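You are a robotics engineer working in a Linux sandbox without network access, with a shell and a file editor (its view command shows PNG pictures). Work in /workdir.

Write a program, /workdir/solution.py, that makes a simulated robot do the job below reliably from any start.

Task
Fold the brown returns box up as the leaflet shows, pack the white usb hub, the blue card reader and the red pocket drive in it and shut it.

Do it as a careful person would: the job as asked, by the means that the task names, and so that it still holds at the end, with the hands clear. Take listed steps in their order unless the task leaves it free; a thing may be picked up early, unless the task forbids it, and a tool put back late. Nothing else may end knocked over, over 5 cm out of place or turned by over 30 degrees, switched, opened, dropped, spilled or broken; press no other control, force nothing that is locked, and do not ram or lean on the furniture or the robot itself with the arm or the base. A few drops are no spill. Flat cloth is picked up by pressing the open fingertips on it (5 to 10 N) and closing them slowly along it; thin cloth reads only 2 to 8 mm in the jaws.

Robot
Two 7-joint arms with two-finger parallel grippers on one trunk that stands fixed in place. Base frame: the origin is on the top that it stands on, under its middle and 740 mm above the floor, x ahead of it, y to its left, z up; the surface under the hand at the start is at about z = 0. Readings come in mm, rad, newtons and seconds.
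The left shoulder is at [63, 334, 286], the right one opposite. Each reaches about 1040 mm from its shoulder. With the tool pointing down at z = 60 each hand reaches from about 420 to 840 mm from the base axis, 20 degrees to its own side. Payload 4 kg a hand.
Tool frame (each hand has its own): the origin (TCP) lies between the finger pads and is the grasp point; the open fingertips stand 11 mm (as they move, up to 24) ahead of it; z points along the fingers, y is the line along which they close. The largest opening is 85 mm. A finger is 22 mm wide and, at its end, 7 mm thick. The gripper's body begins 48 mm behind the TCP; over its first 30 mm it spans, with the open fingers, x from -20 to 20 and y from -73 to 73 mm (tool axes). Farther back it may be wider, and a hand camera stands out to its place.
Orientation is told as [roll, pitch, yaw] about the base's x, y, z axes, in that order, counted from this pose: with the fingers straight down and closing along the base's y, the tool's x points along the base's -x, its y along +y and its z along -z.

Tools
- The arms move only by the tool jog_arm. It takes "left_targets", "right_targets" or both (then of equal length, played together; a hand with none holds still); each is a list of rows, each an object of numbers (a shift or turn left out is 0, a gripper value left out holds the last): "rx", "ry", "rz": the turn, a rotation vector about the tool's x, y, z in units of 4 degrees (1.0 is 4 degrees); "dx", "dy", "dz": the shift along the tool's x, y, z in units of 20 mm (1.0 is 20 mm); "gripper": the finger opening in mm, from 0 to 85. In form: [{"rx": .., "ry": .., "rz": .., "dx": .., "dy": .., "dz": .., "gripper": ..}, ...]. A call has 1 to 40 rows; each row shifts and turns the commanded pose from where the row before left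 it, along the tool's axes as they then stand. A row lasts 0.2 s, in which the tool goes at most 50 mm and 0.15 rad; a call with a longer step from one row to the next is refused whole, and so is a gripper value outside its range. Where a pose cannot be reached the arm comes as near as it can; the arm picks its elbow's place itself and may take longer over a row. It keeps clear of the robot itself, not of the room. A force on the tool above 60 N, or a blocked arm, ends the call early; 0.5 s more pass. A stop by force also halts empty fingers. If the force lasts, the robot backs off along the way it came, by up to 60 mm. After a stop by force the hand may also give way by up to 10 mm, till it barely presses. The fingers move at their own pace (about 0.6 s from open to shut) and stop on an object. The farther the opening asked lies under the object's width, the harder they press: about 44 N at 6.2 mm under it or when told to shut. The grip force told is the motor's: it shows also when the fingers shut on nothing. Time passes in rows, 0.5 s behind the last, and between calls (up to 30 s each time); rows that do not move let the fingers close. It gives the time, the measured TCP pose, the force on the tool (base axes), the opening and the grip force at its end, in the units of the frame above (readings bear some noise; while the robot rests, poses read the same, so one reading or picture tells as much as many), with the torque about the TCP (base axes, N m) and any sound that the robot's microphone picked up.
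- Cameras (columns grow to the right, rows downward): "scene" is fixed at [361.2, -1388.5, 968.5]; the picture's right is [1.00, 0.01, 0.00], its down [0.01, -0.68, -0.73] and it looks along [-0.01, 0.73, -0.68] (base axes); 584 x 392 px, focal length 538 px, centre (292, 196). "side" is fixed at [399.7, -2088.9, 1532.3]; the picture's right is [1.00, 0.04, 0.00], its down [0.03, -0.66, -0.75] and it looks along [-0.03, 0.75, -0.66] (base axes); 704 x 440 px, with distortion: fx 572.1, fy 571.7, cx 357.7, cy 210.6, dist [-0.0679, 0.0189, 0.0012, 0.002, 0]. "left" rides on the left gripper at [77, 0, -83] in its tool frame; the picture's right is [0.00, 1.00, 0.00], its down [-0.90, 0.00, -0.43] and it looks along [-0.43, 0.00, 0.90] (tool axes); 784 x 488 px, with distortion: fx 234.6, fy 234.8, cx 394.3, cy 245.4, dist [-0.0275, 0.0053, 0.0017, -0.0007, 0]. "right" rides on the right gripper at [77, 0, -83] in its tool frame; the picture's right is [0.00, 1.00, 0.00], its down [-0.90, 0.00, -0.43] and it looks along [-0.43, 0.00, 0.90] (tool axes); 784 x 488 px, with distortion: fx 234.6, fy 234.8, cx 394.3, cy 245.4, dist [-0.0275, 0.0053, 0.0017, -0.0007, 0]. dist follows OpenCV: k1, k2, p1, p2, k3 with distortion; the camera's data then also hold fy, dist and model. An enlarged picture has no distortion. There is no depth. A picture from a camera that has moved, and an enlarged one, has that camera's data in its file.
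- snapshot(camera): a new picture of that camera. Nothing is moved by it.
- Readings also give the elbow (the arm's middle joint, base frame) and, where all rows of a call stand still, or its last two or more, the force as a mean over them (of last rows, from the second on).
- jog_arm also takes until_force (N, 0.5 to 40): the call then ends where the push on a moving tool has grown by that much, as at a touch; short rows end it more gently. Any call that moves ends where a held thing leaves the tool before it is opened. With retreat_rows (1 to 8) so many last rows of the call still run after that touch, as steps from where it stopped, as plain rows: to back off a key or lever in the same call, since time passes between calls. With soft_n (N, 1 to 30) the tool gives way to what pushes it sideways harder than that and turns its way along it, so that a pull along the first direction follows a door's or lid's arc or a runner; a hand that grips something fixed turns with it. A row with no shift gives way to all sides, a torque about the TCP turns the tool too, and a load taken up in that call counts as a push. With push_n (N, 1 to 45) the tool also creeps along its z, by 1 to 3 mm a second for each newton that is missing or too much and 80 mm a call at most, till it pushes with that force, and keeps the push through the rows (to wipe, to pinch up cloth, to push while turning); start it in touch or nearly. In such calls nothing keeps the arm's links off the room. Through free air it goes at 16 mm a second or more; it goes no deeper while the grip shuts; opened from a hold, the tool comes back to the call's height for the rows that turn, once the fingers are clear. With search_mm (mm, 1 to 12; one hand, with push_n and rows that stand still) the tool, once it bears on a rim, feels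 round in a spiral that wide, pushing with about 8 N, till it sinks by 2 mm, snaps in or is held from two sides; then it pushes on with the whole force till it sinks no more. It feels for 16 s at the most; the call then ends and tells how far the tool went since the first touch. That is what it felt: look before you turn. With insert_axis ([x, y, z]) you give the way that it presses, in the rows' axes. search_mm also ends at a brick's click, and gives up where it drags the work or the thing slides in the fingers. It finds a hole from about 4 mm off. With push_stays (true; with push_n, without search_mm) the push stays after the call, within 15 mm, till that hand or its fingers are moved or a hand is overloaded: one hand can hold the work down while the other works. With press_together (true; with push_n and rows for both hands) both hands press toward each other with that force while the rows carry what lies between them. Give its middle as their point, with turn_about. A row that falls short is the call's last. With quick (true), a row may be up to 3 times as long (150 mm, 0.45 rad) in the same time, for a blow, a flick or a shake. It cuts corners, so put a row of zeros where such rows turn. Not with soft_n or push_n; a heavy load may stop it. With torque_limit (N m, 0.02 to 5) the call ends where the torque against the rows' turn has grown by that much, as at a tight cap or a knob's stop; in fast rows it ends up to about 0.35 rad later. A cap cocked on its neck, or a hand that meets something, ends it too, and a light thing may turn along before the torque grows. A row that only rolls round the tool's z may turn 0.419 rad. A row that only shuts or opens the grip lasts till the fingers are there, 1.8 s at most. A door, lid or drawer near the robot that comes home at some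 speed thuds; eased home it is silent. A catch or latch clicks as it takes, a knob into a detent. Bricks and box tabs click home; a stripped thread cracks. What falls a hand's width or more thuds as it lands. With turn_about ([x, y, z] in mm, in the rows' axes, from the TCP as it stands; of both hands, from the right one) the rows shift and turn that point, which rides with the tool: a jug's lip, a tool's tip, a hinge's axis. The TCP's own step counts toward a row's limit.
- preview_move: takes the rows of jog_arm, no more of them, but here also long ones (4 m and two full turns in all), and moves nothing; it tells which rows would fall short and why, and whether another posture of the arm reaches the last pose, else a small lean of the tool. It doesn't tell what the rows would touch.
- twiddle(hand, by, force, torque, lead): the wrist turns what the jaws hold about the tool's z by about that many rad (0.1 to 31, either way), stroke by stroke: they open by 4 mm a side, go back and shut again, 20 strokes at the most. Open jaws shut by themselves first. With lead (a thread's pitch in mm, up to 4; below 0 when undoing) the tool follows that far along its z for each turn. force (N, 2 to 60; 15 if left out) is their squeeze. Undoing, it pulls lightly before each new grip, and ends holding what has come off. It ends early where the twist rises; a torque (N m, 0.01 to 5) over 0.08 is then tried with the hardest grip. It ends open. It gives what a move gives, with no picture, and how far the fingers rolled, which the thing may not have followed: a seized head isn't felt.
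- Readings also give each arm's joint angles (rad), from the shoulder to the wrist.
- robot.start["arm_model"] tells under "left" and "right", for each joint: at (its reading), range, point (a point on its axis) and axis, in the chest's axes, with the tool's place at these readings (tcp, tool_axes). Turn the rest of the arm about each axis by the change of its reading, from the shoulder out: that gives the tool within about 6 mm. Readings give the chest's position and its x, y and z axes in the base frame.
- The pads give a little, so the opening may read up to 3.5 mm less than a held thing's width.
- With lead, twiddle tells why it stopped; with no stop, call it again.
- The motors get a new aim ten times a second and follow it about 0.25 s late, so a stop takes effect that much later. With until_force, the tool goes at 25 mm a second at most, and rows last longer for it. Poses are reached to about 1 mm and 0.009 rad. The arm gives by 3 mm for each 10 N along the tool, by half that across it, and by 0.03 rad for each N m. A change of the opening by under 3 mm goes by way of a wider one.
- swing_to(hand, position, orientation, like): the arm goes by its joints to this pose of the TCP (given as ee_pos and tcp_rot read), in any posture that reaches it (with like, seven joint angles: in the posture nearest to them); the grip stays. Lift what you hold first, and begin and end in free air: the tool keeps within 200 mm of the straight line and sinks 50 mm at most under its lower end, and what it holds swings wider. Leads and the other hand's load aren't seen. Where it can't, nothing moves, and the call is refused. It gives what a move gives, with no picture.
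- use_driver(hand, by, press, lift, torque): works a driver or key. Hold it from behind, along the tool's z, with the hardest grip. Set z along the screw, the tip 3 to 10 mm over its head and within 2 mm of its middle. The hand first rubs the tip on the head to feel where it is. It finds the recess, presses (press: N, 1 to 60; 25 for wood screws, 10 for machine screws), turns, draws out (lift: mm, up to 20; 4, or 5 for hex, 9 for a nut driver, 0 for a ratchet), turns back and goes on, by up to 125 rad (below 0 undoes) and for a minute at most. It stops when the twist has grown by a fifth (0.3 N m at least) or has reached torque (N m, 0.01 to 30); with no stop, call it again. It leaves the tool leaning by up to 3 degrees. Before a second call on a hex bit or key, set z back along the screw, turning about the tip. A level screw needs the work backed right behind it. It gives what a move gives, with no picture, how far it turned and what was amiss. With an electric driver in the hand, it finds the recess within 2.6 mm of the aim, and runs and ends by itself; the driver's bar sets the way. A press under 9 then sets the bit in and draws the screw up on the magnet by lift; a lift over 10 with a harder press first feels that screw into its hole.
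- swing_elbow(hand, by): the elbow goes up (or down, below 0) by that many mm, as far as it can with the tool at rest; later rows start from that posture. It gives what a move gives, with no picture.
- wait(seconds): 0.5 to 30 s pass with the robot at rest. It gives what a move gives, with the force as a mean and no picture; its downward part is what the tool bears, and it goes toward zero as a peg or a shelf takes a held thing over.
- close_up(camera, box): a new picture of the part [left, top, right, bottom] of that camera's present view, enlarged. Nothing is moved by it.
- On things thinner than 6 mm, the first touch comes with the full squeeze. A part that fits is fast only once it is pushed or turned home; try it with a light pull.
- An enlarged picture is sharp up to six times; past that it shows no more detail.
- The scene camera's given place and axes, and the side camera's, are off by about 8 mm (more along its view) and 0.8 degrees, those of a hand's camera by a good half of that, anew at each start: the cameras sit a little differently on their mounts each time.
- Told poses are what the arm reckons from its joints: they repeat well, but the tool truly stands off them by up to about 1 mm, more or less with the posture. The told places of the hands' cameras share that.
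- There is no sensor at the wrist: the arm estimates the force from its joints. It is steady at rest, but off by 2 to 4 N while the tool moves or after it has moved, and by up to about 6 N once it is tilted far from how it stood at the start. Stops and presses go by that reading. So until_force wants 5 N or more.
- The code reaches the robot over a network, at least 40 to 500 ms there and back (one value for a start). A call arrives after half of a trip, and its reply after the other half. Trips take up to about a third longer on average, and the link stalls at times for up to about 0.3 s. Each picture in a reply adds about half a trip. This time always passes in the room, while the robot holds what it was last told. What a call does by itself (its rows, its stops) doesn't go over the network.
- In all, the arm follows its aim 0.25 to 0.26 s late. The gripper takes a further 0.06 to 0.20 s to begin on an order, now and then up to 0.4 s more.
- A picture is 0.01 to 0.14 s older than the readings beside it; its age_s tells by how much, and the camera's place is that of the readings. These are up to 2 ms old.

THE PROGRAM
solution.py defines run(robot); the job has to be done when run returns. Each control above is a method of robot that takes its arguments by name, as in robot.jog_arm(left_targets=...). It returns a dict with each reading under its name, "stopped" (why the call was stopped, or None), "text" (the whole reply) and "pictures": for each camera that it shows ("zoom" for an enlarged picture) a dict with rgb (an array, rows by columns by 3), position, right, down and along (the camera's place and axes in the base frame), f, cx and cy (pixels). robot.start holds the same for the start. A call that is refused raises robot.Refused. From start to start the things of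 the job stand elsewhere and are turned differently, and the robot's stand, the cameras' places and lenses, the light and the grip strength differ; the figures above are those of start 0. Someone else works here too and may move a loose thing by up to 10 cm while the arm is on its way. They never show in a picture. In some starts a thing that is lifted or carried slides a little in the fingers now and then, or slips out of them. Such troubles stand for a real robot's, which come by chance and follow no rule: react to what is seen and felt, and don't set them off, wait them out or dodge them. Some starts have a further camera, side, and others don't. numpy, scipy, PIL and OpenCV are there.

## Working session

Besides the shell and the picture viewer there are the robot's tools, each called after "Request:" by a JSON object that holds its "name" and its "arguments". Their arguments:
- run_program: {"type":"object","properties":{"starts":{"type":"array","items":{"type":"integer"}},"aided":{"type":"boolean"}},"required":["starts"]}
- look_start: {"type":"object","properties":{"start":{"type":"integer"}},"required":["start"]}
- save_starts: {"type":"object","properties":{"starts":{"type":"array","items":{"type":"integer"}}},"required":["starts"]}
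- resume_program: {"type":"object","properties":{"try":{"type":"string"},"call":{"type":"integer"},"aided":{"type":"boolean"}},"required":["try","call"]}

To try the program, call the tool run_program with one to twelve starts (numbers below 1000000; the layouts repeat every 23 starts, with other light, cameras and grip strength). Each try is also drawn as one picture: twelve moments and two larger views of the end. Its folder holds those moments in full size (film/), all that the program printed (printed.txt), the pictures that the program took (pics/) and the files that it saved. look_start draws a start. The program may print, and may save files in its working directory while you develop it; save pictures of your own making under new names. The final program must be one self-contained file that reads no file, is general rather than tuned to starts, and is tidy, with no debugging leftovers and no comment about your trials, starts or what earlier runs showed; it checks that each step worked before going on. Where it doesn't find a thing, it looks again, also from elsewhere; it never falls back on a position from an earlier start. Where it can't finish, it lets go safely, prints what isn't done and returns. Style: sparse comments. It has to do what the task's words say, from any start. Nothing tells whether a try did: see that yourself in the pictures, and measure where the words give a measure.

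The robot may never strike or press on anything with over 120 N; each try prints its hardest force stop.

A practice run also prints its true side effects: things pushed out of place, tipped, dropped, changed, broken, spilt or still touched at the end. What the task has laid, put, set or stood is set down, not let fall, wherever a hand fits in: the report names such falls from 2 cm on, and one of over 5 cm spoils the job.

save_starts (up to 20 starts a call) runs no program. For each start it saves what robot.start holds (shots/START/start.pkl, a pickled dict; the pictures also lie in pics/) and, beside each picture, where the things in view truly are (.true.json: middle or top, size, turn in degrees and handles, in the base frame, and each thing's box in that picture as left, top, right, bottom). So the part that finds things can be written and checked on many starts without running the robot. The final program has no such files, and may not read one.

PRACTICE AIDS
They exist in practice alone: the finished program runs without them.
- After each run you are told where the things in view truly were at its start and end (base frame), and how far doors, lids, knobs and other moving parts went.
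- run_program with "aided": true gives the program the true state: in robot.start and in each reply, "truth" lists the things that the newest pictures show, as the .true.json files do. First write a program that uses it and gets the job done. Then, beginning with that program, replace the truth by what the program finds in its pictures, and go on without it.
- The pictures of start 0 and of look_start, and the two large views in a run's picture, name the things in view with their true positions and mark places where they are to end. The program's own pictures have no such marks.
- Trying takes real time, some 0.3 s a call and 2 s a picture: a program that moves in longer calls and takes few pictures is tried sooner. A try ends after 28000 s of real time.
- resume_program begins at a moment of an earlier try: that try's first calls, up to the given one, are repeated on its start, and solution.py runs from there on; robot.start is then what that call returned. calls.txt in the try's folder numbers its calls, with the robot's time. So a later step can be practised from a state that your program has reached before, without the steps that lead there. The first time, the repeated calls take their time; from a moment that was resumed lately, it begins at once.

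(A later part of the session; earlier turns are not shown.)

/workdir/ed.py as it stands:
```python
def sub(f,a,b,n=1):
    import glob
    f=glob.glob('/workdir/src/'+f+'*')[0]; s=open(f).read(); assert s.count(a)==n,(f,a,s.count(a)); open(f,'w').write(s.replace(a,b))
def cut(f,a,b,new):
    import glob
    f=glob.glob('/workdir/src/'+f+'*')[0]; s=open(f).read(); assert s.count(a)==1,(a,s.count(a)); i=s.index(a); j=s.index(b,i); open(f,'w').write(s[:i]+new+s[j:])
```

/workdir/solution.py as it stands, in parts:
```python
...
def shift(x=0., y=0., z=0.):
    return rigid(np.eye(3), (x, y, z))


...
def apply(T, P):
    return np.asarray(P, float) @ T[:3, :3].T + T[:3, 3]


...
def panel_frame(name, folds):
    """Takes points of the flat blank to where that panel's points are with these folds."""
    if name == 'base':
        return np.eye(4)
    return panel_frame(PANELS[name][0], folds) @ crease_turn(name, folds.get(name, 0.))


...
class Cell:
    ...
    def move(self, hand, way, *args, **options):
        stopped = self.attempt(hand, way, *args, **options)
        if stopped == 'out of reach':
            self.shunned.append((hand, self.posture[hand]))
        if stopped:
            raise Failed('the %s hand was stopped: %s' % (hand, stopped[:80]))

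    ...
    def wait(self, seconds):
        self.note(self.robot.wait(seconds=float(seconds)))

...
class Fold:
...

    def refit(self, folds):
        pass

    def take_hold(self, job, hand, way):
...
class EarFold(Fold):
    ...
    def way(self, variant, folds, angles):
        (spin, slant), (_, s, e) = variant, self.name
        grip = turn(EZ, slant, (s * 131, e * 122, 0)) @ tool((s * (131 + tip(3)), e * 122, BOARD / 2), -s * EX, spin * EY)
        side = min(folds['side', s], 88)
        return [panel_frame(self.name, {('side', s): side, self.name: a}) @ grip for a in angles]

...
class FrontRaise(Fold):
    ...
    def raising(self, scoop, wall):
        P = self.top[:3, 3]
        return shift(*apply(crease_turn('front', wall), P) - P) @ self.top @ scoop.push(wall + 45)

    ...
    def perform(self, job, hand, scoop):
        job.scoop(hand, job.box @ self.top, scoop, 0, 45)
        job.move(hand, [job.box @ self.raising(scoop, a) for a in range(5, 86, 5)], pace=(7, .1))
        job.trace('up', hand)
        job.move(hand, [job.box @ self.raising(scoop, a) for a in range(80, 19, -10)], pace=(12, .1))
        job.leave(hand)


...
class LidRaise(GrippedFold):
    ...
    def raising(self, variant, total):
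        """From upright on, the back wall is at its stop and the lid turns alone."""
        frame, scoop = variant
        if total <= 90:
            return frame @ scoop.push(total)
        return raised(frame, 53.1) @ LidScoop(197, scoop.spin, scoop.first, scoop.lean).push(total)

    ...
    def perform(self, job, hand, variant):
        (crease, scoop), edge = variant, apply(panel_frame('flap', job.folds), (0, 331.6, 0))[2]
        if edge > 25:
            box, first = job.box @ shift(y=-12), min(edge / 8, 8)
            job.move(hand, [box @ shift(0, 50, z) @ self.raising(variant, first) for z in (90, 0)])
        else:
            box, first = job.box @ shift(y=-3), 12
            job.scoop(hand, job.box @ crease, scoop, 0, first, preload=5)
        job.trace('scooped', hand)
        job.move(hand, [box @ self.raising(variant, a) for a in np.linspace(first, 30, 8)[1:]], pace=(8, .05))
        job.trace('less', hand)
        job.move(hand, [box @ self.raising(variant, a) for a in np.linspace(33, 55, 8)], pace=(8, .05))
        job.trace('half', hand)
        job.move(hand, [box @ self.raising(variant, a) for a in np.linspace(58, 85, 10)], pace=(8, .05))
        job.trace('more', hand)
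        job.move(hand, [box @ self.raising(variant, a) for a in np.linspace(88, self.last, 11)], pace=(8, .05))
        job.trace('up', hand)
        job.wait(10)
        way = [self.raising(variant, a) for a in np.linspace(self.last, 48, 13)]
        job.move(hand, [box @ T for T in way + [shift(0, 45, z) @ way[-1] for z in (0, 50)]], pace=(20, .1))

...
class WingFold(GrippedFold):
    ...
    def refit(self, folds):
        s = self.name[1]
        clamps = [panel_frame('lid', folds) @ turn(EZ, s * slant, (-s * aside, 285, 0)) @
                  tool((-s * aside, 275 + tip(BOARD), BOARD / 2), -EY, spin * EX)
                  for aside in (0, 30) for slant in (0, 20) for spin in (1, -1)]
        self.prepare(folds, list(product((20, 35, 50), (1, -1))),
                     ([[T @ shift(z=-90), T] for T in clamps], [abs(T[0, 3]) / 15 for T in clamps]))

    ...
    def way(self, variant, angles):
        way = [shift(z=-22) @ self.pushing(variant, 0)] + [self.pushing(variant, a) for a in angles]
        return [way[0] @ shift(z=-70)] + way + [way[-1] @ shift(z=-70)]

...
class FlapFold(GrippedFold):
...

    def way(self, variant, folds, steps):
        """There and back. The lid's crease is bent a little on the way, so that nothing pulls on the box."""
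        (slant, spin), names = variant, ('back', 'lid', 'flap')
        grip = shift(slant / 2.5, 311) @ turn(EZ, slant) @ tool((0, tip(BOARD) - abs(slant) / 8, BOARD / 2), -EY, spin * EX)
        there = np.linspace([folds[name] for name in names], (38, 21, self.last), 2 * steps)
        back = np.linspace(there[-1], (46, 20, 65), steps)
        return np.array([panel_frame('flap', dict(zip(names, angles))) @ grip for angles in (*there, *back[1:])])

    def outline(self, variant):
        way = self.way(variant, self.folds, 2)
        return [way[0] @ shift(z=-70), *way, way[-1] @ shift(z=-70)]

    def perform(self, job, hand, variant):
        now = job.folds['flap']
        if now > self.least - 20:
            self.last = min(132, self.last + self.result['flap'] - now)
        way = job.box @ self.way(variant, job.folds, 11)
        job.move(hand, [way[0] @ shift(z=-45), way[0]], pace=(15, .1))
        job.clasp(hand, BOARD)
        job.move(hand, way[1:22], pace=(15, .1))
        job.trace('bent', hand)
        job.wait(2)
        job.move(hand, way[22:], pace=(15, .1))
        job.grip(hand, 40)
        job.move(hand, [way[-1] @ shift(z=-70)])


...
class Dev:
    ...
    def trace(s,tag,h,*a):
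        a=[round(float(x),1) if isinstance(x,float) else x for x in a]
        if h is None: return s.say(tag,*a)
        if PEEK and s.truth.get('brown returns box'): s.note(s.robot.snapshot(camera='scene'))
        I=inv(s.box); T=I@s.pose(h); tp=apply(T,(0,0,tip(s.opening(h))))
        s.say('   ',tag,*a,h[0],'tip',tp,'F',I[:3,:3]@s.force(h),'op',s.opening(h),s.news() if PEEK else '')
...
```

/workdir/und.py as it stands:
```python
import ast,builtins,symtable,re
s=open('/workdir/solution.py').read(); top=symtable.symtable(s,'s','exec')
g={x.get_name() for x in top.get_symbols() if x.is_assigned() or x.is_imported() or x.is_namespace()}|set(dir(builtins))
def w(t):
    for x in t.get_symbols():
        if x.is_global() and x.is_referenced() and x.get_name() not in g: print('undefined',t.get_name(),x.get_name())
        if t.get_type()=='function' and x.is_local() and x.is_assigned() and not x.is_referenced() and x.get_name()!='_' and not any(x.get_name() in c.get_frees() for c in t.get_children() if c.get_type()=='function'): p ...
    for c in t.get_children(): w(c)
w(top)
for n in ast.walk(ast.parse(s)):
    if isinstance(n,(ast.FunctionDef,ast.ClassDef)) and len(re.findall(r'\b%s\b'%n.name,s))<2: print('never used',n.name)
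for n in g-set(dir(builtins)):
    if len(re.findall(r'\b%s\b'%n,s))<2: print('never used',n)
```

```bash
cd /workdir && cat > /tmp/e.py <<'EOF'
from ed import *
cut('e','''        job.move(hand, [box @ self.raising(variant, a) for a in np.linspace(first, 30, 8)[1:]], pace=(8, .05))
''','''        job.trace('up', hand)
        job.wait(10)''','''        job.move(hand, [box @ self.raising(variant, a) for a in np.linspace(first, self.last, 37)[1:]], pace=(8, .05))
''')
sub('e','''    def refit(self, folds):
        pass
''','''    def refit(self, folds):
        """Fits the step to how the panels stand now, where that matters."""
''')
sub('e','''    def way(self, variant, folds, steps):
''','''    def way(self, variant, steps):
''')
sub('e','np.linspace([folds[name] for name in names]','np.linspace([self.folds[name] for name in names]')
sub('e','self.way(variant, self.folds, 2)','self.way(variant, 2)')
sub('e','self.way(variant, job.folds, 11)','self.way(variant, 11)')
sub('e','''        (crease, scoop), edge = variant, apply(panel_frame('flap', job.folds), (0, 331.6, 0))[2]
        if edge > 25:
            box, first = job.box @ shift(y=-12), min(edge / 8, 8)
''','''        (crease, scoop), gap = variant, apply(panel_frame('flap', job.folds), (0, 331.6, 0))[2]
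        if gap > 25:
            box, first = job.box @ shift(y=-12), min(gap / 8, 8)
''')
EOF
python3 /tmp/e.py; ./m final; python3 und.py | grep -v ^unused; awk 'length>130' solution.py | head; wc solution.py; grep -n "class LidRaise" -A150 solution.py; cp -r src bak/src_075; cp solution.py bak/solution_075.py
```

```text
never used run
never used run
                    gaps = [sphere_gap(A[:, ends], r, B[k], s).min(1) for ends, k in ((slice(None), -1), ([0, -1], 0), ([-2], -2))]
        merit = np.where((good >= self.enough) & (bad < good * (.18 + (slack / 25) ** 2)), (good - 3 * bad) / (good + bad + 30), -9)
        places = places[sum((view.at(own - rest, places + 5 * EZ) for view, (own, rest) in zip(views, images)), places[:, 2]) >= 0]
            merit[np.ix_(np.linalg.norm(places - places[i], axis=1) < 2 * self.grain, np.cos(np.radians(yaws - yaws[k])) > .9)] = -99
    return Shape(lambda shade: [block + np.outer((1, 0), EZ) * np.clip(shade[0], 0, height)], name.split()[0], 'ground', 10, 18, 180)
            offsets = [0 * EX] + [apply(turn(EZ, bearing), EX * radius) for radius in (80, 170, 300) for bearing in range(0, 360, 45)]
            seen = (np.abs(y) < 1.5 * z) & (x < .95 * z) & (x > -.15 * z) & ~hidden(eye, points, columns, np.full(len(columns), 45))
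  2061  13381 106410 solution.py
885:class LidRaise(GrippedFold):
886-    """Gets a finger under the flap's edge and takes the lid and the back wall up by it."""
887-    name, last, result = 'back', 120, {'back': 43, 'lid': 13, 'flap': 2}
888-
889-    def __init__(self, folds):
890-        self.prepare(folds, [(crease_frame('back', along), LidScoop(250.1, spin, first, 35))
891-                             for along in (0, 40, -40) for spin in (0, 180) for first in (1, -1)],
892-                     self.clear_of(wall_grips((0, 45, -45), (0, 25, -25, 45, -45)), {'back': 90, 'lid': self.last - 90}))
893-
894-    def raising(self, variant, total):
895-        """From upright on, the back wall is at its stop and the lid turns alone."""
896-        frame, scoop = variant
897-        if total <= 90:
898-            return frame @ scoop.push(total)
899-        return raised(frame, 53.1) @ LidScoop(197, scoop.spin, scoop.first, scoop.lean).push(total)
900-
901-    def outline(self, variant):
902-        frame, scoop = variant
903-        way = [frame @ T for T in scoop.outline(90)[:3]] + [self.raising(variant, a) for a in (8, 45, 85, self.last)]
904-        return way + [shift(0, 45, 50) @ self.raising(variant, 48)]
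905-
906-    def perform(self, job, hand, variant):
907-        (crease, scoop), gap = variant, apply(panel_frame('flap', job.folds), (0, 331.6, 0))[2]
908-        if gap > 25:
909-            box, first = job.box @ shift(y=-12), min(gap / 8, 8)
910-            job.move(hand, [box @ shift(0, 50, z) @ self.raising(variant, first) for z in (90, 0)])
911-        else:
912-            box, first = job.box @ shift(y=-3), 12
913-            job.scoop(hand, job.box @ crease, scoop, 0, first, preload=5)
914-        job.move(hand, [box @ self.raising(variant, a) for a in np.linspace(first, self.last, 37)[1:]], pace=(8, .05))
915-        job.wait(10)
916-        way = [self.raising(variant, a) for a in np.linspace(self.last, 48, 13)]
917-        job.move(hand, [box @ T for T in way + [shift(0, 45, z) @ way[-1] for z in (0, 50)]], pace=(20, .1))
918-
919-    def done(self, job):
920-        return job.folds['back'] + job.folds['lid'] > 44
921-
922-
923-class WingFold(GrippedFold):
924-    """One hand clamps the raised lid across its flap; the other pushes the wing round."""
925-    opening, hold_opening, thickness, last, most, least = 0, 55, BOARD, 158, 174, 89
926-
927-    def __init__(self, name, folds):
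928-        self.name, self.result = name, {name: 93, 'back': 39, 'lid': 14, 'flap': 1}
929-        self.point = np.array([name[1] * 126, 250, 0])
930-        self.refit(folds)
931-
932-    def refit(self, folds):
933-        s = self.name[1]
934-        clamps = [panel_frame('lid', folds) @ turn(EZ, s * slant, (-s * aside, 285, 0)) @
935-                  tool((-s * aside, 275 + tip(BOARD), BOARD / 2), -EY, spin * EX)
936-                  for aside in (0, 30) for slant in (0, 20) for spin in (1, -1)]
937-        self.prepare(folds, list(product((20, 35, 50), (1, -1))),
938-                     ([[T @ shift(z=-90), T] for T in clamps], [abs(T[0, 3]) / 15 for T in clamps]))
939-
940-    def pushing(self, variant, angle):
941-        """In the lid's frame. The hand turns along so far that one corner of its fingertips bears throughout."""
942-        (slant, spin), s, wing = variant, self.name[1], crease_turn(self.name, angle)
943-        axes = turn(-s * EY, max(.5 * angle - 8, angle - 85)) @ turn(EZ, s * slant) @ tool((0, 0, 0), -s * EX, spin * EZ)
944-        return touching(apply(wing, self.point), axes, wing[:3, 2])
945-
946-    def way(self, variant, angles):
947-        way = [shift(z=-22) @ self.pushing(variant, 0)] + [self.pushing(variant, a) for a in angles]
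948-        return [way[0] @ shift(z=-70)] + way + [way[-1] @ shift(z=-70)]
949-
950-    def outline(self, variant):
951-        return panel_frame('lid', self.folds) @ self.way(variant, (50, 100, self.last, 80))
952-
953-    def take_hold(self, job, hand, way):
954-        self.in_hand = inv(way[-1]) @ job.box @ panel_frame('lid', self.folds)
955-        super().take_hold(job, hand, way)
956-
957-    def perform(self, job, hand, variant):
958-        s, now, lid = self.name[1], job.folds[self.name], job.pose(other(hand)) @ self.in_hand
959-        if now > self.least - 20:
960-            self.last = min(self.most, self.last + (self.result[self.name] - now) / .6)
961-        job.move(hand, lid @ self.way(variant, ())[:2])
962-        aim, corner = 0, apply(inv(self.pushing(variant, 0)), self.point)
963-        while aim < self.last + 20:
964-            lid = job.pose(other(hand)) @ self.in_hand
965-            x, _, z = apply(inv(lid) @ job.pose(hand), corner) - (s * 92, 0, BOARD / 2)
966-            lack = self.last - 90 - np.degrees(np.arctan2(-s * x, z) + BOARD / 2 / np.hypot(x, z))
967-            if lack < 2:
968-                break
969-            angles = np.linspace(aim, aim + min(lack, 35 if aim < 130 else 14), 7)
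970-            job.move(hand, [lid @ self.pushing(variant, a) for a in angles[1:]], pace=(5, .06))
971-            aim = angles[-1]
972-        job.wait(10)
973-        job.move(hand, lid @ self.way(variant, np.linspace(aim, 80, 6))[2:], pace=(10, .1))
974-
975-
976-class FlapFold(GrippedFold):
977-    """Grips the flap and turns it; it is left short of a right angle, so that it bears on the front wall inside."""
978-    name, opening, last, least, result = 'flap', 50, 120, 52, {'flap': 66}
979-
980-    def __init__(self, folds):
981-        self.refit(folds)
982-
983-    def refit(self, folds):
984-        self.prepare(folds, [*product((0, 25, -25), (1, -1)), (45, -1), (-45, 1)],
985-                     wall_grips((0, 45, -45), (0, 25, -25, 45, -45)))
986-
987-    def way(self, variant, steps):
988-        """There and back. The lid's crease is bent a little on the way, so that nothing pulls on the box."""
989-        (slant, spin), names = variant, ('back', 'lid', 'flap')
990-        grip = shift(slant / 2.5, 311) @ turn(EZ, slant) @ tool((0, tip(BOARD) - abs(slant) / 8, BOARD / 2), -EY, spin * EX)
991-        there = np.linspace([self.folds[name] for name in names], (38, 21, self.last), 2 * steps)
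992-        back = np.linspace(there[-1], (46, 20, 65), steps)
993-        return np.array([panel_frame('flap', dict(zip(names, angles))) @ grip for angles in (*there, *back[1:])])
994-
995-    def outline(self, variant):
996-        way = self.way(variant, 2)
997-        return [way[0] @ shift(z=-70), *way, way[-1] @ shift(z=-70)]
998-
999-    def perform(self, job, hand, variant):
1000-        now = job.folds['flap']
1001-        if now > self.least - 20:
1002-            self.last = min(132, self.last + self.result['flap'] - now)
1003-        way = job.box @ self.way(variant, 11)
1004-        job.move(hand, [way[0] @ shift(z=-45), way[0]], pace=(15, .1))
1005-        job.clasp(hand, BOARD)
1006-        job.move(hand, way[1:22], pace=(15, .1))
1007-        job.wait(2)
1008-        job.move(hand, way[22:], pace=(15, .1))
1009-        job.grip(hand, 40)
1010-        job.move(hand, [way[-1] @ shift(z=-70)])
1011-
1012-
1013-class LidShut(Fold):
1014-    """One hand pushes the lid down; the other first keeps the box from sliding, then guides the flap in."""
1015-    name, result = 'lid', {'back': 88, 'lid': 93, 'flap': 86}
1016-
1017-    def __init__(self, folds):
1018-        stops = [touching((0, -84, 35), turn(EY, roll) @ leaning(tilt, -90, spin), EY)
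1019-                 for tilt in (22, 32) for roll in (0, 20, -20) for spin in (0, 180)]
1020-        self.prepare(folds, [(spin, lean) for spin in (0, 180) for lean in (10, 25)],
1021-                     ([[shift(0, -25, 70) @ T, shift(0, 26, 35) @ T, T] for T in stops], np.zeros(len(stops))))
1022-
1023-    def pushing(self, variant, total):
1024-        spin, lean = variant
1025-        lid = np.interp(total, (0, 76, 124, 200), (0, 22, 34, 110))
1026-        frame = panel_frame('lid', {'back': total - lid, 'lid': lid})
1027-        axes = leaning(np.interp(total, (60, 170), (lean + 10, lean - 5)), 90, spin)
1028-        radius = np.interp(total, (90, 125, 135, 157), (128, 110, 110, 70))
1029-        return touching(apply(frame, (0, 134.6 + radius, 0)), axes, frame[:3, 2], self.opening)
1030-
1031-    def outline(self, variant):
1032-        way = [self.pushing(variant, total) for total in (45, 90, 124, 150, 180)]
1033-        return [shift(0, 45, z) @ way[0] for z in (60, 0)] + way + [raised(way[-1], 90)]
1034-
1035-    def take_hold(self, job, hand, way):
```

Request:
{"name": "run_program", "arguments": {"starts": [312,313,314,315,316,317,318,319,320,321,322,323]}}

```text
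start 312: the program ran to its end; ended at 1418 s after 575 calls; force stops 0; side effects: none; picture: runs/075_start312/film.png
truly, at the start (base frame, mm): brown returns box middle [319.0, -398.0, 2.0], turned 78.0 degrees; white usb hub middle [673.0, -483.0, 9.0], turned -93.0 degrees; brown returns box inside top [317.0, -398.0, 3.0], turned 78.0 degrees; blue card reader middle [501.0, -615.0, 9.0], turned -121.0 degrees; red pocket drive middle [584.0, -369.0, 8.0], turned -52.0 degrees; box leaflet middle [414.0, -74.0, 133.0], turned -36.0 degrees; brown returns box left front ear middle [399.0, -541.0, 2.0], turned to -0.0 degrees (shut 90.0, open 0.0); brown returns box right front ear middle [449.0, -300.0, 2.0], turned to -0.0 degrees (shut 90.0, open 0.0); brown returns box right side middle [344.0, -278.0, 2.0], turned to 0.0 degrees (shut 90.0, open 0.0); brown returns box left side middle [293.0, -519.0, 2.0], turned to 0.0 degrees (shut 90.0, open 0.0); brown returns box inner wall middle [483.0, -432.0, 2.0], turned to -0.0 degrees (shut 90.0, open 0.0); brown returns box wall top middle [454.0, -426.0, 2.0], turned to -0.0 degrees (shut 90.0, open 0.0); brown returns box front wall middle [425.0, -420.0, 2.0], turned to -0.0 degrees (shut 90.0, open 0.0); brown returns box right back ear middle [238.0, -256.0, 2.0], turned to 0.0 degrees (shut 90.0, open 0.0); brown returns box left back ear middle [188.0, -497.0, 2.0], turned to 0.0 degrees (shut 90.0, open 0.0); brown returns box right lid wing middle [131.0, -244.0, 2.0], turned to 0.0 degrees (shut 90.0, open 0.0)
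truly, at the end (base frame, mm): brown returns box middle [320.0, -359.0, 2.0], turned 180.0 degrees; white usb hub middle [323.0, -410.0, 12.0], turned -180.0 degrees; brown returns box inside top [320.0, -361.0, 3.0], turned 180.0 degrees; blue card reader middle [277.0, -350.0, 12.0], turned -179.0 degrees; red pocket drive middle [361.0, -350.0, 11.0], turned -1.0 degrees; brown returns box wall top middle [320.0, -280.0, 55.0], turned to 83.6 degrees (shut 90.0, open 0.0); brown returns box lid middle [320.0, -366.0, 52.0], turned to 94.3 degrees (shut 90.0, open 0.0); brown returns box back wall middle [320.0, -442.0, 28.0], turned to 88.0 degrees (shut 90.0, open 0.0); brown returns box front wall middle [320.0, -277.0, 28.0], turned to 89.5 degrees (shut 90.0, open 0.0); brown returns box inner wall middle [320.0, -284.0, 29.0], turned to 95.5 degrees (shut 90.0, open 0.0); brown returns box right front ear middle [253.0, -281.0, 28.0], turned to 89.6 degrees (shut 90.0, open 0.0); brown returns box lid flap middle [320.0, -289.0, 26.0], turned to 85.6 degrees (shut 90.0, open 0.0); brown returns box right back ear middle [253.0, -437.0, 28.0], turned to 89.5 degrees (shut 90.0, open 0.0); brown returns box left back ear middle [388.0, -438.0, 28.0], turned to 89.5 degrees (shut 90.0, open 0.0); brown returns box left front ear middle [388.0, -281.0, 28.0], turned to 89.6 degrees (shut 90.0, open 0.0); box leaflet middle [414.0, -74.0, 133.0], turned -36.0 degrees
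truly, parts that move: brown returns box left front ear turns from 90 (shut) to 0 (open) degrees: -0 at the start, -27.9 to 145.3 on the way, 89.6 at the end; brown returns box right front ear turns from 90 (shut) to 0 (open) degrees: -0 at the start, -24.7 to 145.6 on the way, 89.6 at the end; brown returns box right side turns from 90 (shut) to 0 (open) degrees: 0 at the start, 0 to 145.1 on the way, 89.6 at the end; brown returns box left side turns from 90 (shut) to 0 (open) degrees: 0 at the start, 0 to 146.5 on the way, 89.4 at the end; brown returns box inner wall turns from 90 (shut) to 0 (open) degrees: -0 at the start, -0.1 to 110.5 on the way, 95.5 at the end; brown returns box wall top turns from 90 (shut) to 0 (open) degrees: -0 at the start, -0 to 98.1 on the way, 83.6 at the end; brown returns box front wall turns from 90 (shut) to 0 (open) degrees: -0 at the start, -0 to 91.3 on the way, 89.5 at the end; brown returns box right back ear turns from 90 (shut) to 0 (open) degrees: 0 at the start, -24.6 to 144.9 on the way, 89.5 at the end
The box is folded, packed and shut.

start 313: the program ran to its end; ended at 1536 s after 582 calls; force stops 0; side effects: none; picture: runs/075_start313/film.png
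truly, at the start (base frame, mm): brown returns box middle [171.0, 151.0, 2.0], turned -4.0 degrees; white usb hub middle [175.0, -224.0, 9.0], turned 137.0 degrees; brown returns box inside top [171.0, 153.0, 3.0], turned -4.0 degrees; blue card reader middle [194.0, -118.0, 9.0], turned -121.0 degrees; red pocket drive middle [42.0, -182.0, 8.0], turned 69.0 degrees; box leaflet middle [483.0, 110.0, 133.0], turned -87.0 degrees; brown returns box right side middle [294.0, 143.0, 2.0], turned to 0.0 degrees (shut 90.0, open 0.0); brown returns box right back ear middle [301.0, 250.0, 2.0], turned to 0.0 degrees (shut 90.0, open 0.0); brown returns box right front ear middle [286.0, 36.0, 2.0], turned to -0.0 degrees (shut 90.0, open 0.0); brown returns box right lid wing middle [297.0, 358.0, 2.0], turned to 0.0 degrees (shut 90.0, open 0.0); brown returns box back wall middle [178.0, 259.0, 2.0], turned to -0.0 degrees (shut 90.0, open 0.0); brown returns box front wall middle [164.0, 43.0, 2.0], turned to -0.0 degrees (shut 90.0, open 0.0); brown returns box wall top middle [162.0, 13.0, 2.0], turned to -0.0 degrees (shut 90.0, open 0.0)
truly, at the end (base frame, mm): brown returns box middle [234.0, 525.0, 2.0], turned 52.0 degrees; brown returns box inside top [233.0, 526.0, 3.0], turned 52.0 degrees; blue card reader middle [270.0, 558.0, 12.0], turned 52.0 degrees; red pocket drive middle [217.0, 490.0, 11.0], turned 49.0 degrees; brown returns box wall top middle [296.0, 477.0, 55.0], turned to 84.4 degrees (shut 90.0, open 0.0); brown returns box lid middle [229.0, 530.0, 51.0], turned to 94.7 degrees (shut 90.0, open 0.0); brown returns box inner wall middle [293.0, 480.0, 29.0], turned to 94.8 degrees (shut 90.0, open 0.0); brown returns box front wall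 middle [299.0, 475.0, 28.0], turned to 89.5 degrees (shut 90.0, open 0.0); brown returns box lid flap middle [290.0, 482.0, 26.0], turned to 85.1 degrees (shut 90.0, open 0.0); brown returns box right front ear middle [337.0, 530.0, 28.0], turned to 89.6 degrees (shut 90.0, open 0.0); brown returns box right lid wing middle [287.0, 601.0, 31.0], turned to 90.6 degrees (shut 90.0, open 0.0); brown returns box right side middle [293.0, 602.0, 28.0], turned to 89.7 degrees (shut 90.0, open 0.0); brown returns box left lid wing middle [175.0, 456.0, 31.0], turned to 92.6 degrees (shut 90.0, open 0.0); brown returns box left side middle [175.0, 449.0, 28.0], turned to 89.7 degrees (shut 90.0, open 0.0); brown returns box back wall middle [169.0, 576.0, 28.0], turned to 87.8 degrees (shut 90.0, open 0.0); brown returns box right back ear middle [213.0, 627.0, 28.0], turned to 89.5 degrees (shut 90.0, open 0.0)
truly, parts that move: brown returns box right side turns from 90 (shut) to 0 (open) degrees: 0 at the start, 0 to 146.6 on the way, 89.7 at the end; brown returns box right back ear turns from 90 (shut) to 0 (open) degrees: 0 at the start, -27.9 to 146.1 on the way, 89.5 at the end; brown returns box right front ear turns from 90 (shut) to 0 (open) degrees: -0 at the start, -27.9 to 144.4 on the way, 89.6 at the end; brown returns box right lid wing turns from 90 (shut) to 0 (open) degrees: 0 at the start, 0 to 153 on the way, 90.6 at the end; brown returns box back wall turns from 90 (shut) to 0 (open) degrees: -0 at the start, -1.1 to 90.5 on the way, 87.8 at the end; brown returns box front wall turns from 90 (shut) to 0 (open) degrees: -0 at the start, -0 to 90.8 on the way, 89.5 at the end; brown returns box wall top turns from 90 (shut) to 0 (open) degrees: -0 at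 the start, -0.1 to 98.8 on the way, 84.4 at the end; brown returns box lid turns from 90 (shut) to 0 (open) degrees: 0 at the start, -0.3 to 94.7 on the way, 94.7 at the end
The box is folded, packed and shut.

start 314: the program ran to its end; ended at 1577 s after 600 calls; force stops 0; side effects: none; picture: runs/075_start314/film.png
truly, at the start (base frame, mm): brown returns box middle [272.0, -415.0, 2.0], turned 72.0 degrees; white usb hub middle [537.0, -613.0, 9.0], turned -160.0 degrees; brown returns box inside top [270.0, -414.0, 3.0], turned 72.0 degrees; blue card reader middle [559.0, -344.0, 9.0], turned 73.0 degrees; red pocket drive middle [622.0, -649.0, 8.0], turned 51.0 degrees; box leaflet middle [449.0, -57.0, 133.0], turned -39.0 degrees; brown returns box inner wall middle [431.0, -467.0, 2.0], turned to -0.0 degrees (shut 90.0, open 0.0); brown returns box wall top middle [403.0, -458.0, 2.0], turned to -0.0 degrees (shut 90.0, open 0.0); brown returns box front wall middle [375.0, -449.0, 2.0], turned to -0.0 degrees (shut 90.0, open 0.0); brown returns box left front ear middle [336.0, -565.0, 2.0], turned to -0.0 degrees (shut 90.0, open 0.0); brown returns box left side middle [234.0, -532.0, 2.0], turned to 0.0 degrees (shut 90.0, open 0.0); brown returns box right front ear middle [412.0, -331.0, 2.0], turned to -0.0 degrees (shut 90.0, open 0.0); brown returns box right side middle [310.0, -298.0, 2.0], turned to 0.0 degrees (shut 90.0, open 0.0); brown returns box back wall middle [169.0, -381.0, 2.0], turned to -0.0 degrees (shut 90.0, open 0.0); brown returns box left back ear middle [131.0, -499.0, 2.0], turned to 0.0 degrees (shut 90.0, open 0.0)
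truly, at the end (base frame, mm): brown returns box middle [400.0, -386.0, 2.0], turned 120.0 degrees; white usb hub middle [356.0, -411.0, 12.0], turned -60.0 degrees; brown returns box inside top [398.0, -387.0, 3.0], turned 120.0 degrees; blue card reader middle [384.0, -342.0, 12.0], turned 120.0 degrees; red pocket drive middle [430.0, -417.0, 11.0], turned 118.0 degrees; brown returns box wall top middle [468.0, -347.0, 55.0], turned to 85.0 degrees (shut 90.0, open 0.0); brown returns box lid middle [394.0, -390.0, 51.0], turned to 94.7 degrees (shut 90.0, open 0.0); brown returns box right lid wing middle [350.0, -309.0, 31.0], turned to 90.2 degrees (shut 90.0, open 0.0); brown returns box front wall middle [471.0, -345.0, 28.0], turned to 89.5 degrees (shut 90.0, open 0.0); brown returns box right side middle [351.0, -303.0, 28.0], turned to 89.7 degrees (shut 90.0, open 0.0); brown returns box inner wall middle [465.0, -349.0, 29.0], turned to 94.2 degrees (shut 90.0, open 0.0); brown returns box right front ear middle [434.0, -289.0, 28.0], turned to 89.6 degrees (shut 90.0, open 0.0); brown returns box lid flap middle [461.0, -351.0, 26.0], turned to 85.1 degrees (shut 90.0, open 0.0); brown returns box right back ear middle [298.0, -367.0, 28.0], turned to 89.5 degrees (shut 90.0, open 0.0); brown returns box left front ear middle [501.0, -405.0, 28.0], turned to 89.6 degrees (shut 90.0, open 0.0); brown returns box back wall middle [328.0, -428.0, 28.0], turned to 87.8 degrees (shut 90.0, open 0.0)
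truly, parts that move: brown returns box inner wall turns from 90 (shut) to 0 (open) degrees: -0 at the start, -0.1 to 108 on the way, 94.2 at the end; brown returns box wall top turns from 90 (shut) to 0 (open) degrees: -0 at the start, -0 to 98.4 on the way, 85 at the end; brown returns box front wall turns from 90 (shut) to 0 (open) degrees: -0 at the start, -0 to 90.8 on the way, 89.5 at the end; brown returns box left front ear turns from 90 (shut) to 0 (open) degrees: -0 at the start, -27.9 to 144.9 on the way, 89.6 at the end; brown returns box left side turns from 90 (shut) to 0 (open) degrees: 0 at the start, 0 to 146.6 on the way, 89.7 at the end; brown returns box right front ear turns from 90 (shut) to 0 (open) degrees: -0 at the start, -27.9 to 145.8 on the way, 89.6 at the end; brown returns box right side turns from 90 (shut) to 0 (open) degrees: 0 at the start, 0 to 146.7 on the way, 89.7 at the end; brown returns box back wall turns from 90 (shut) to 0 (open) degrees: -0 at the start, -1.2 to 90.5 on the way, 87.8 at the end
The box is folded, packed and shut.

start 315: the program ran to its end; ended at 1783 s after 699 calls; force stops 0; side effects: none; picture: runs/075_start315/film.png
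truly, at the start (base frame, mm): brown returns box middle [198.0, 122.0, 2.0], turned 11.0 degrees; white usb hub middle [61.0, -144.0, 9.0], turned 14.0 degrees; brown returns box inside top [198.0, 124.0, 3.0], turned 11.0 degrees; blue card reader middle [360.0, -198.0, 9.0], turned 121.0 degrees; red pocket drive middle [217.0, -118.0, 8.0], turned 17.0 degrees; box leaflet middle [458.0, 207.0, 133.0], turned -82.0 degrees; brown returns box right side middle [319.0, 146.0, 2.0], turned to 0.0 degrees (shut 90.0, open 0.0); brown returns box right back ear middle [298.0, 252.0, 2.0], turned to 0.0 degrees (shut 90.0, open 0.0); brown returns box right front ear middle [340.0, 41.0, 2.0], turned to -0.0 degrees (shut 90.0, open 0.0); brown returns box right lid wing middle [267.0, 355.0, 2.0], turned to 0.0 degrees (shut 90.0, open 0.0); brown returns box back wall middle [177.0, 228.0, 2.0], turned to -0.0 degrees (shut 90.0, open 0.0); brown returns box front wall middle [220.0, 16.0, 2.0], turned to -0.0 degrees (shut 90.0, open 0.0); brown returns box wall top middle [225.0, -13.0, 2.0], turned to -0.0 degrees (shut 90.0, open 0.0); brown returns box inner wall middle [231.0, -42.0, 2.0], turned to -0.0 degrees (shut 90.0, open 0.0)
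truly, at the end (base frame, mm): brown returns box middle [324.0, -128.0, 2.0], turned -172.0 degrees; white usb hub middle [327.0, -180.0, 12.0], turned -172.0 degrees; brown returns box inside top [325.0, -129.0, 3.0], turned -172.0 degrees; red pocket drive middle [363.0, -113.0, 11.0], turned -173.0 degrees; brown returns box lid middle [325.0, -135.0, 51.0], turned to 94.7 degrees (shut 90.0, open 0.0); brown returns box wall top middle [313.0, -50.0, 55.0], turned to 83.7 degrees (shut 90.0, open 0.0); brown returns box right lid wing middle [234.0, -145.0, 31.0], turned to 91.4 degrees (shut 90.0, open 0.0); brown returns box right side middle [229.0, -141.0, 28.0], turned to 89.7 degrees (shut 90.0, open 0.0); brown returns box right front ear middle [247.0, -59.0, 28.0], turned to 89.6 degrees (shut 90.0, open 0.0); brown returns box inner wall middle [314.0, -54.0, 29.0], turned to 95.5 degrees (shut 90.0, open 0.0); brown returns box lid flap middle [315.0, -58.0, 26.0], turned to 85.1 degrees (shut 90.0, open 0.0); brown returns box front wall middle [313.0, -47.0, 28.0], turned to 89.5 degrees (shut 90.0, open 0.0); brown returns box right back ear middle [269.0, -215.0, 28.0], turned to 89.5 degrees (shut 90.0, open 0.0); brown returns box back wall middle [336.0, -210.0, 28.0], turned to 87.8 degrees (shut 90.0, open 0.0); brown returns box left front ear middle [380.0, -41.0, 28.0], turned to 89.6 degrees (shut 90.0, open 0.0); brown returns box left lid wing middle [416.0, -120.0, 31.0], turned to 91.5 degrees (shut 90.0, open 0.0)
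truly, parts that move: brown returns box right side turns from 90 (shut) to 0 (open) degrees: 0 at the start, 0 to 146.5 on the way, 89.7 at the end; brown returns box right back ear turns from 90 (shut) to 0 (open) degrees: 0 at the start, -27.9 to 145.4 on the way, 89.5 at the end; brown returns box right front ear turns from 90 (shut) to 0 (open) degrees: -0 at the start, -27.9 to 144.6 on the way, 89.6 at the end; brown returns box right lid wing turns from 90 (shut) to 0 (open) degrees: 0 at the start, 0 to 154.9 on the way, 91.4 at the end; brown returns box back wall turns from 90 (shut) to 0 (open) degrees: -0 at the start, -1 to 90.5 on the way, 87.8 at the end; brown returns box front wall turns from 90 (shut) to 0 (open) degrees: -0 at the start, -0.2 to 91.6 on the way, 89.5 at the end; brown returns box wall top turns from 90 (shut) to 0 (open) degrees: -0 at the start, -0.3 to 98.2 on the way, 83.7 at the end; brown returns box inner wall turns from 90 (shut) to 0 (open) degrees: -0 at the start, -0 to 109.2 on the way, 95.5 at the end
The box is folded, packed and shut.

start 316: the program ran to its end; ended at 1443 s after 547 calls; force stops 0; side effects: none; picture: runs/075_start316/film.png
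truly, at the start (base frame, mm): brown returns box middle [281.0, -450.0, 2.0], turned 29.0 degrees; white usb hub middle [635.0, -603.0, 9.0], turned -110.0 degrees; brown returns box inside top [280.0, -448.0, 3.0], turned 29.0 degrees; blue card reader middle [519.0, -591.0, 9.0], turned -140.0 degrees; red pocket drive middle [548.0, -333.0, 8.0], turned -156.0 degrees; box leaflet middle [392.0, -49.0, 133.0], turned -29.0 degrees; brown returns box right side middle [389.0, -390.0, 2.0], turned to 0.0 degrees (shut 90.0, open 0.0); brown returns box right front ear middle [441.0, -484.0, 2.0], turned to -0.0 degrees (shut 90.0, open 0.0); brown returns box front wall middle [333.0, -545.0, 2.0], turned to -0.0 degrees (shut 90.0, open 0.0); brown returns box wall top middle [348.0, -571.0, 2.0], turned to -0.0 degrees (shut 90.0, open 0.0); brown returns box right back ear middle [336.0, -296.0, 2.0], turned to 0.0 degrees (shut 90.0, open 0.0); brown returns box inner wall middle [362.0, -596.0, 2.0], turned to -0.0 degrees (shut 90.0, open 0.0); brown returns box back wall middle [228.0, -355.0, 2.0], turned to -0.0 degrees (shut 90.0, open 0.0); brown returns box left side middle [173.0, -509.0, 2.0], turned to 0.0 degrees (shut 90.0, open 0.0); brown returns box left front ear middle [225.0, -603.0, 2.0], turned to -0.0 degrees (shut 90.0, open 0.0); brown returns box right lid wing middle [275.0, -208.0, 2.0], turned to 0.0 degrees (shut 90.0, open 0.0)
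truly, at the end (base frame, mm): brown returns box middle [456.0, -442.0, 2.0], turned 142.0 degrees; white usb hub middle [427.0, -484.0, 12.0], turned 142.0 degrees; brown returns box inside top [455.0, -444.0, 3.0], turned 142.0 degrees; blue card reader middle [433.0, -413.0, 12.0], turned 141.0 degrees; red pocket drive middle [498.0, -462.0, 11.0], turned 139.0 degrees; brown returns box wall top middle [505.0, -381.0, 55.0], turned to 84.1 degrees (shut 90.0, open 0.0); brown returns box lid middle [452.0, -448.0, 51.0], turned to 94.7 degrees (shut 90.0, open 0.0); brown returns box right lid wing middle [383.0, -390.0, 31.0], turned to 94.6 degrees (shut 90.0, open 0.0); brown returns box front wall middle [507.0, -378.0, 28.0], turned to 89.5 degrees (shut 90.0, open 0.0); brown returns box right side middle [381.0, -382.0, 28.0], turned to 89.7 degrees (shut 90.0, open 0.0); brown returns box inner wall middle [503.0, -384.0, 29.0], turned to 95.1 degrees (shut 90.0, open 0.0); brown returns box lid flap middle [500.0, -387.0, 26.0], turned to 85.1 degrees (shut 90.0, open 0.0); brown returns box right front ear middle [452.0, -339.0, 28.0], turned to 89.6 degrees (shut 90.0, open 0.0); brown returns box right back ear middle [355.0, -462.0, 28.0], turned to 89.5 degrees (shut 90.0, open 0.0); brown returns box left front ear middle [558.0, -422.0, 28.0], turned to 89.6 degrees (shut 90.0, open 0.0); brown returns box back wall middle [405.0, -507.0, 28.0], turned to 87.8 degrees (shut 90.0, open 0.0)
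truly, parts that move: brown returns box right side turns from 90 (shut) to 0 (open) degrees: 0 at the start, 0 to 145.7 on the way, 89.7 at the end; brown returns box right front ear turns from 90 (shut) to 0 (open) degrees: -0 at the start, -26.3 to 145.3 on the way, 89.6 at the end; brown returns box front wall turns from 90 (shut) to 0 (open) degrees: -0 at the start, -0 to 90.8 on the way, 89.5 at the end; brown returns box wall top turns from 90 (shut) to 0 (open) degrees: -0 at the start, -0.1 to 99.1 on the way, 84.1 at the end; brown returns box right back ear turns from 90 (shut) to 0 (open) degrees: 0 at the start, -26.3 to 145.9 on the way, 89.5 at the end; brown returns box inner wall turns from 90 (shut) to 0 (open) degrees: -0 at the start, -0 to 108.5 on the way, 95.1 at the end; brown returns box back wall turns from 90 (shut) to 0 (open) degrees: -0 at the start, -1.5 to 90.5 on the way, 87.8 at the end; brown returns box left side turns from 90 (shut) to 0 (open) degrees: 0 at the start, 0 to 149.5 on the way, 89.7 at the end
The box is folded, packed and shut.

start 317: the program ran to its end; ended at 1704 s after 629 calls; force stops 0; side effects: none; picture: runs/075_start317/film.png
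truly, at the start (base frame, mm): brown returns box middle [301.0, -365.0, 2.0], turned 30.0 degrees; white usb hub middle [526.0, -675.0, 9.0], turned -53.0 degrees; brown returns box inside top [300.0, -363.0, 3.0], turned 30.0 degrees; blue card reader middle [513.0, -549.0, 9.0], turned -127.0 degrees; red pocket drive middle [629.0, -379.0, 8.0], turned -85.0 degrees; box leaflet middle [483.0, -68.0, 133.0], turned -51.0 degrees; brown returns box wall top middle [370.0, -485.0, 2.0], turned to -0.0 degrees (shut 90.0, open 0.0); brown returns box front wall middle [355.0, -459.0, 2.0], turned to -0.0 degrees (shut 90.0, open 0.0); brown returns box inner wall middle [384.0, -510.0, 2.0], turned to -0.0 degrees (shut 90.0, open 0.0); brown returns box right front ear middle [461.0, -397.0, 2.0], turned to -0.0 degrees (shut 90.0, open 0.0); brown returns box left front ear middle [248.0, -519.0, 2.0], turned to -0.0 degrees (shut 90.0, open 0.0); brown returns box right side middle [408.0, -304.0, 2.0], turned to 0.0 degrees (shut 90.0, open 0.0); brown returns box left side middle [194.0, -426.0, 2.0], turned to 0.0 degrees (shut 90.0, open 0.0); brown returns box right back ear middle [355.0, -210.0, 2.0], turned to 0.0 degrees (shut 90.0, open 0.0); brown returns box right lid wing middle [293.0, -123.0, 2.0], turned to 0.0 degrees (shut 90.0, open 0.0); brown returns box back wall middle [248.0, -271.0, 2.0], turned to -0.0 degrees (shut 90.0, open 0.0)
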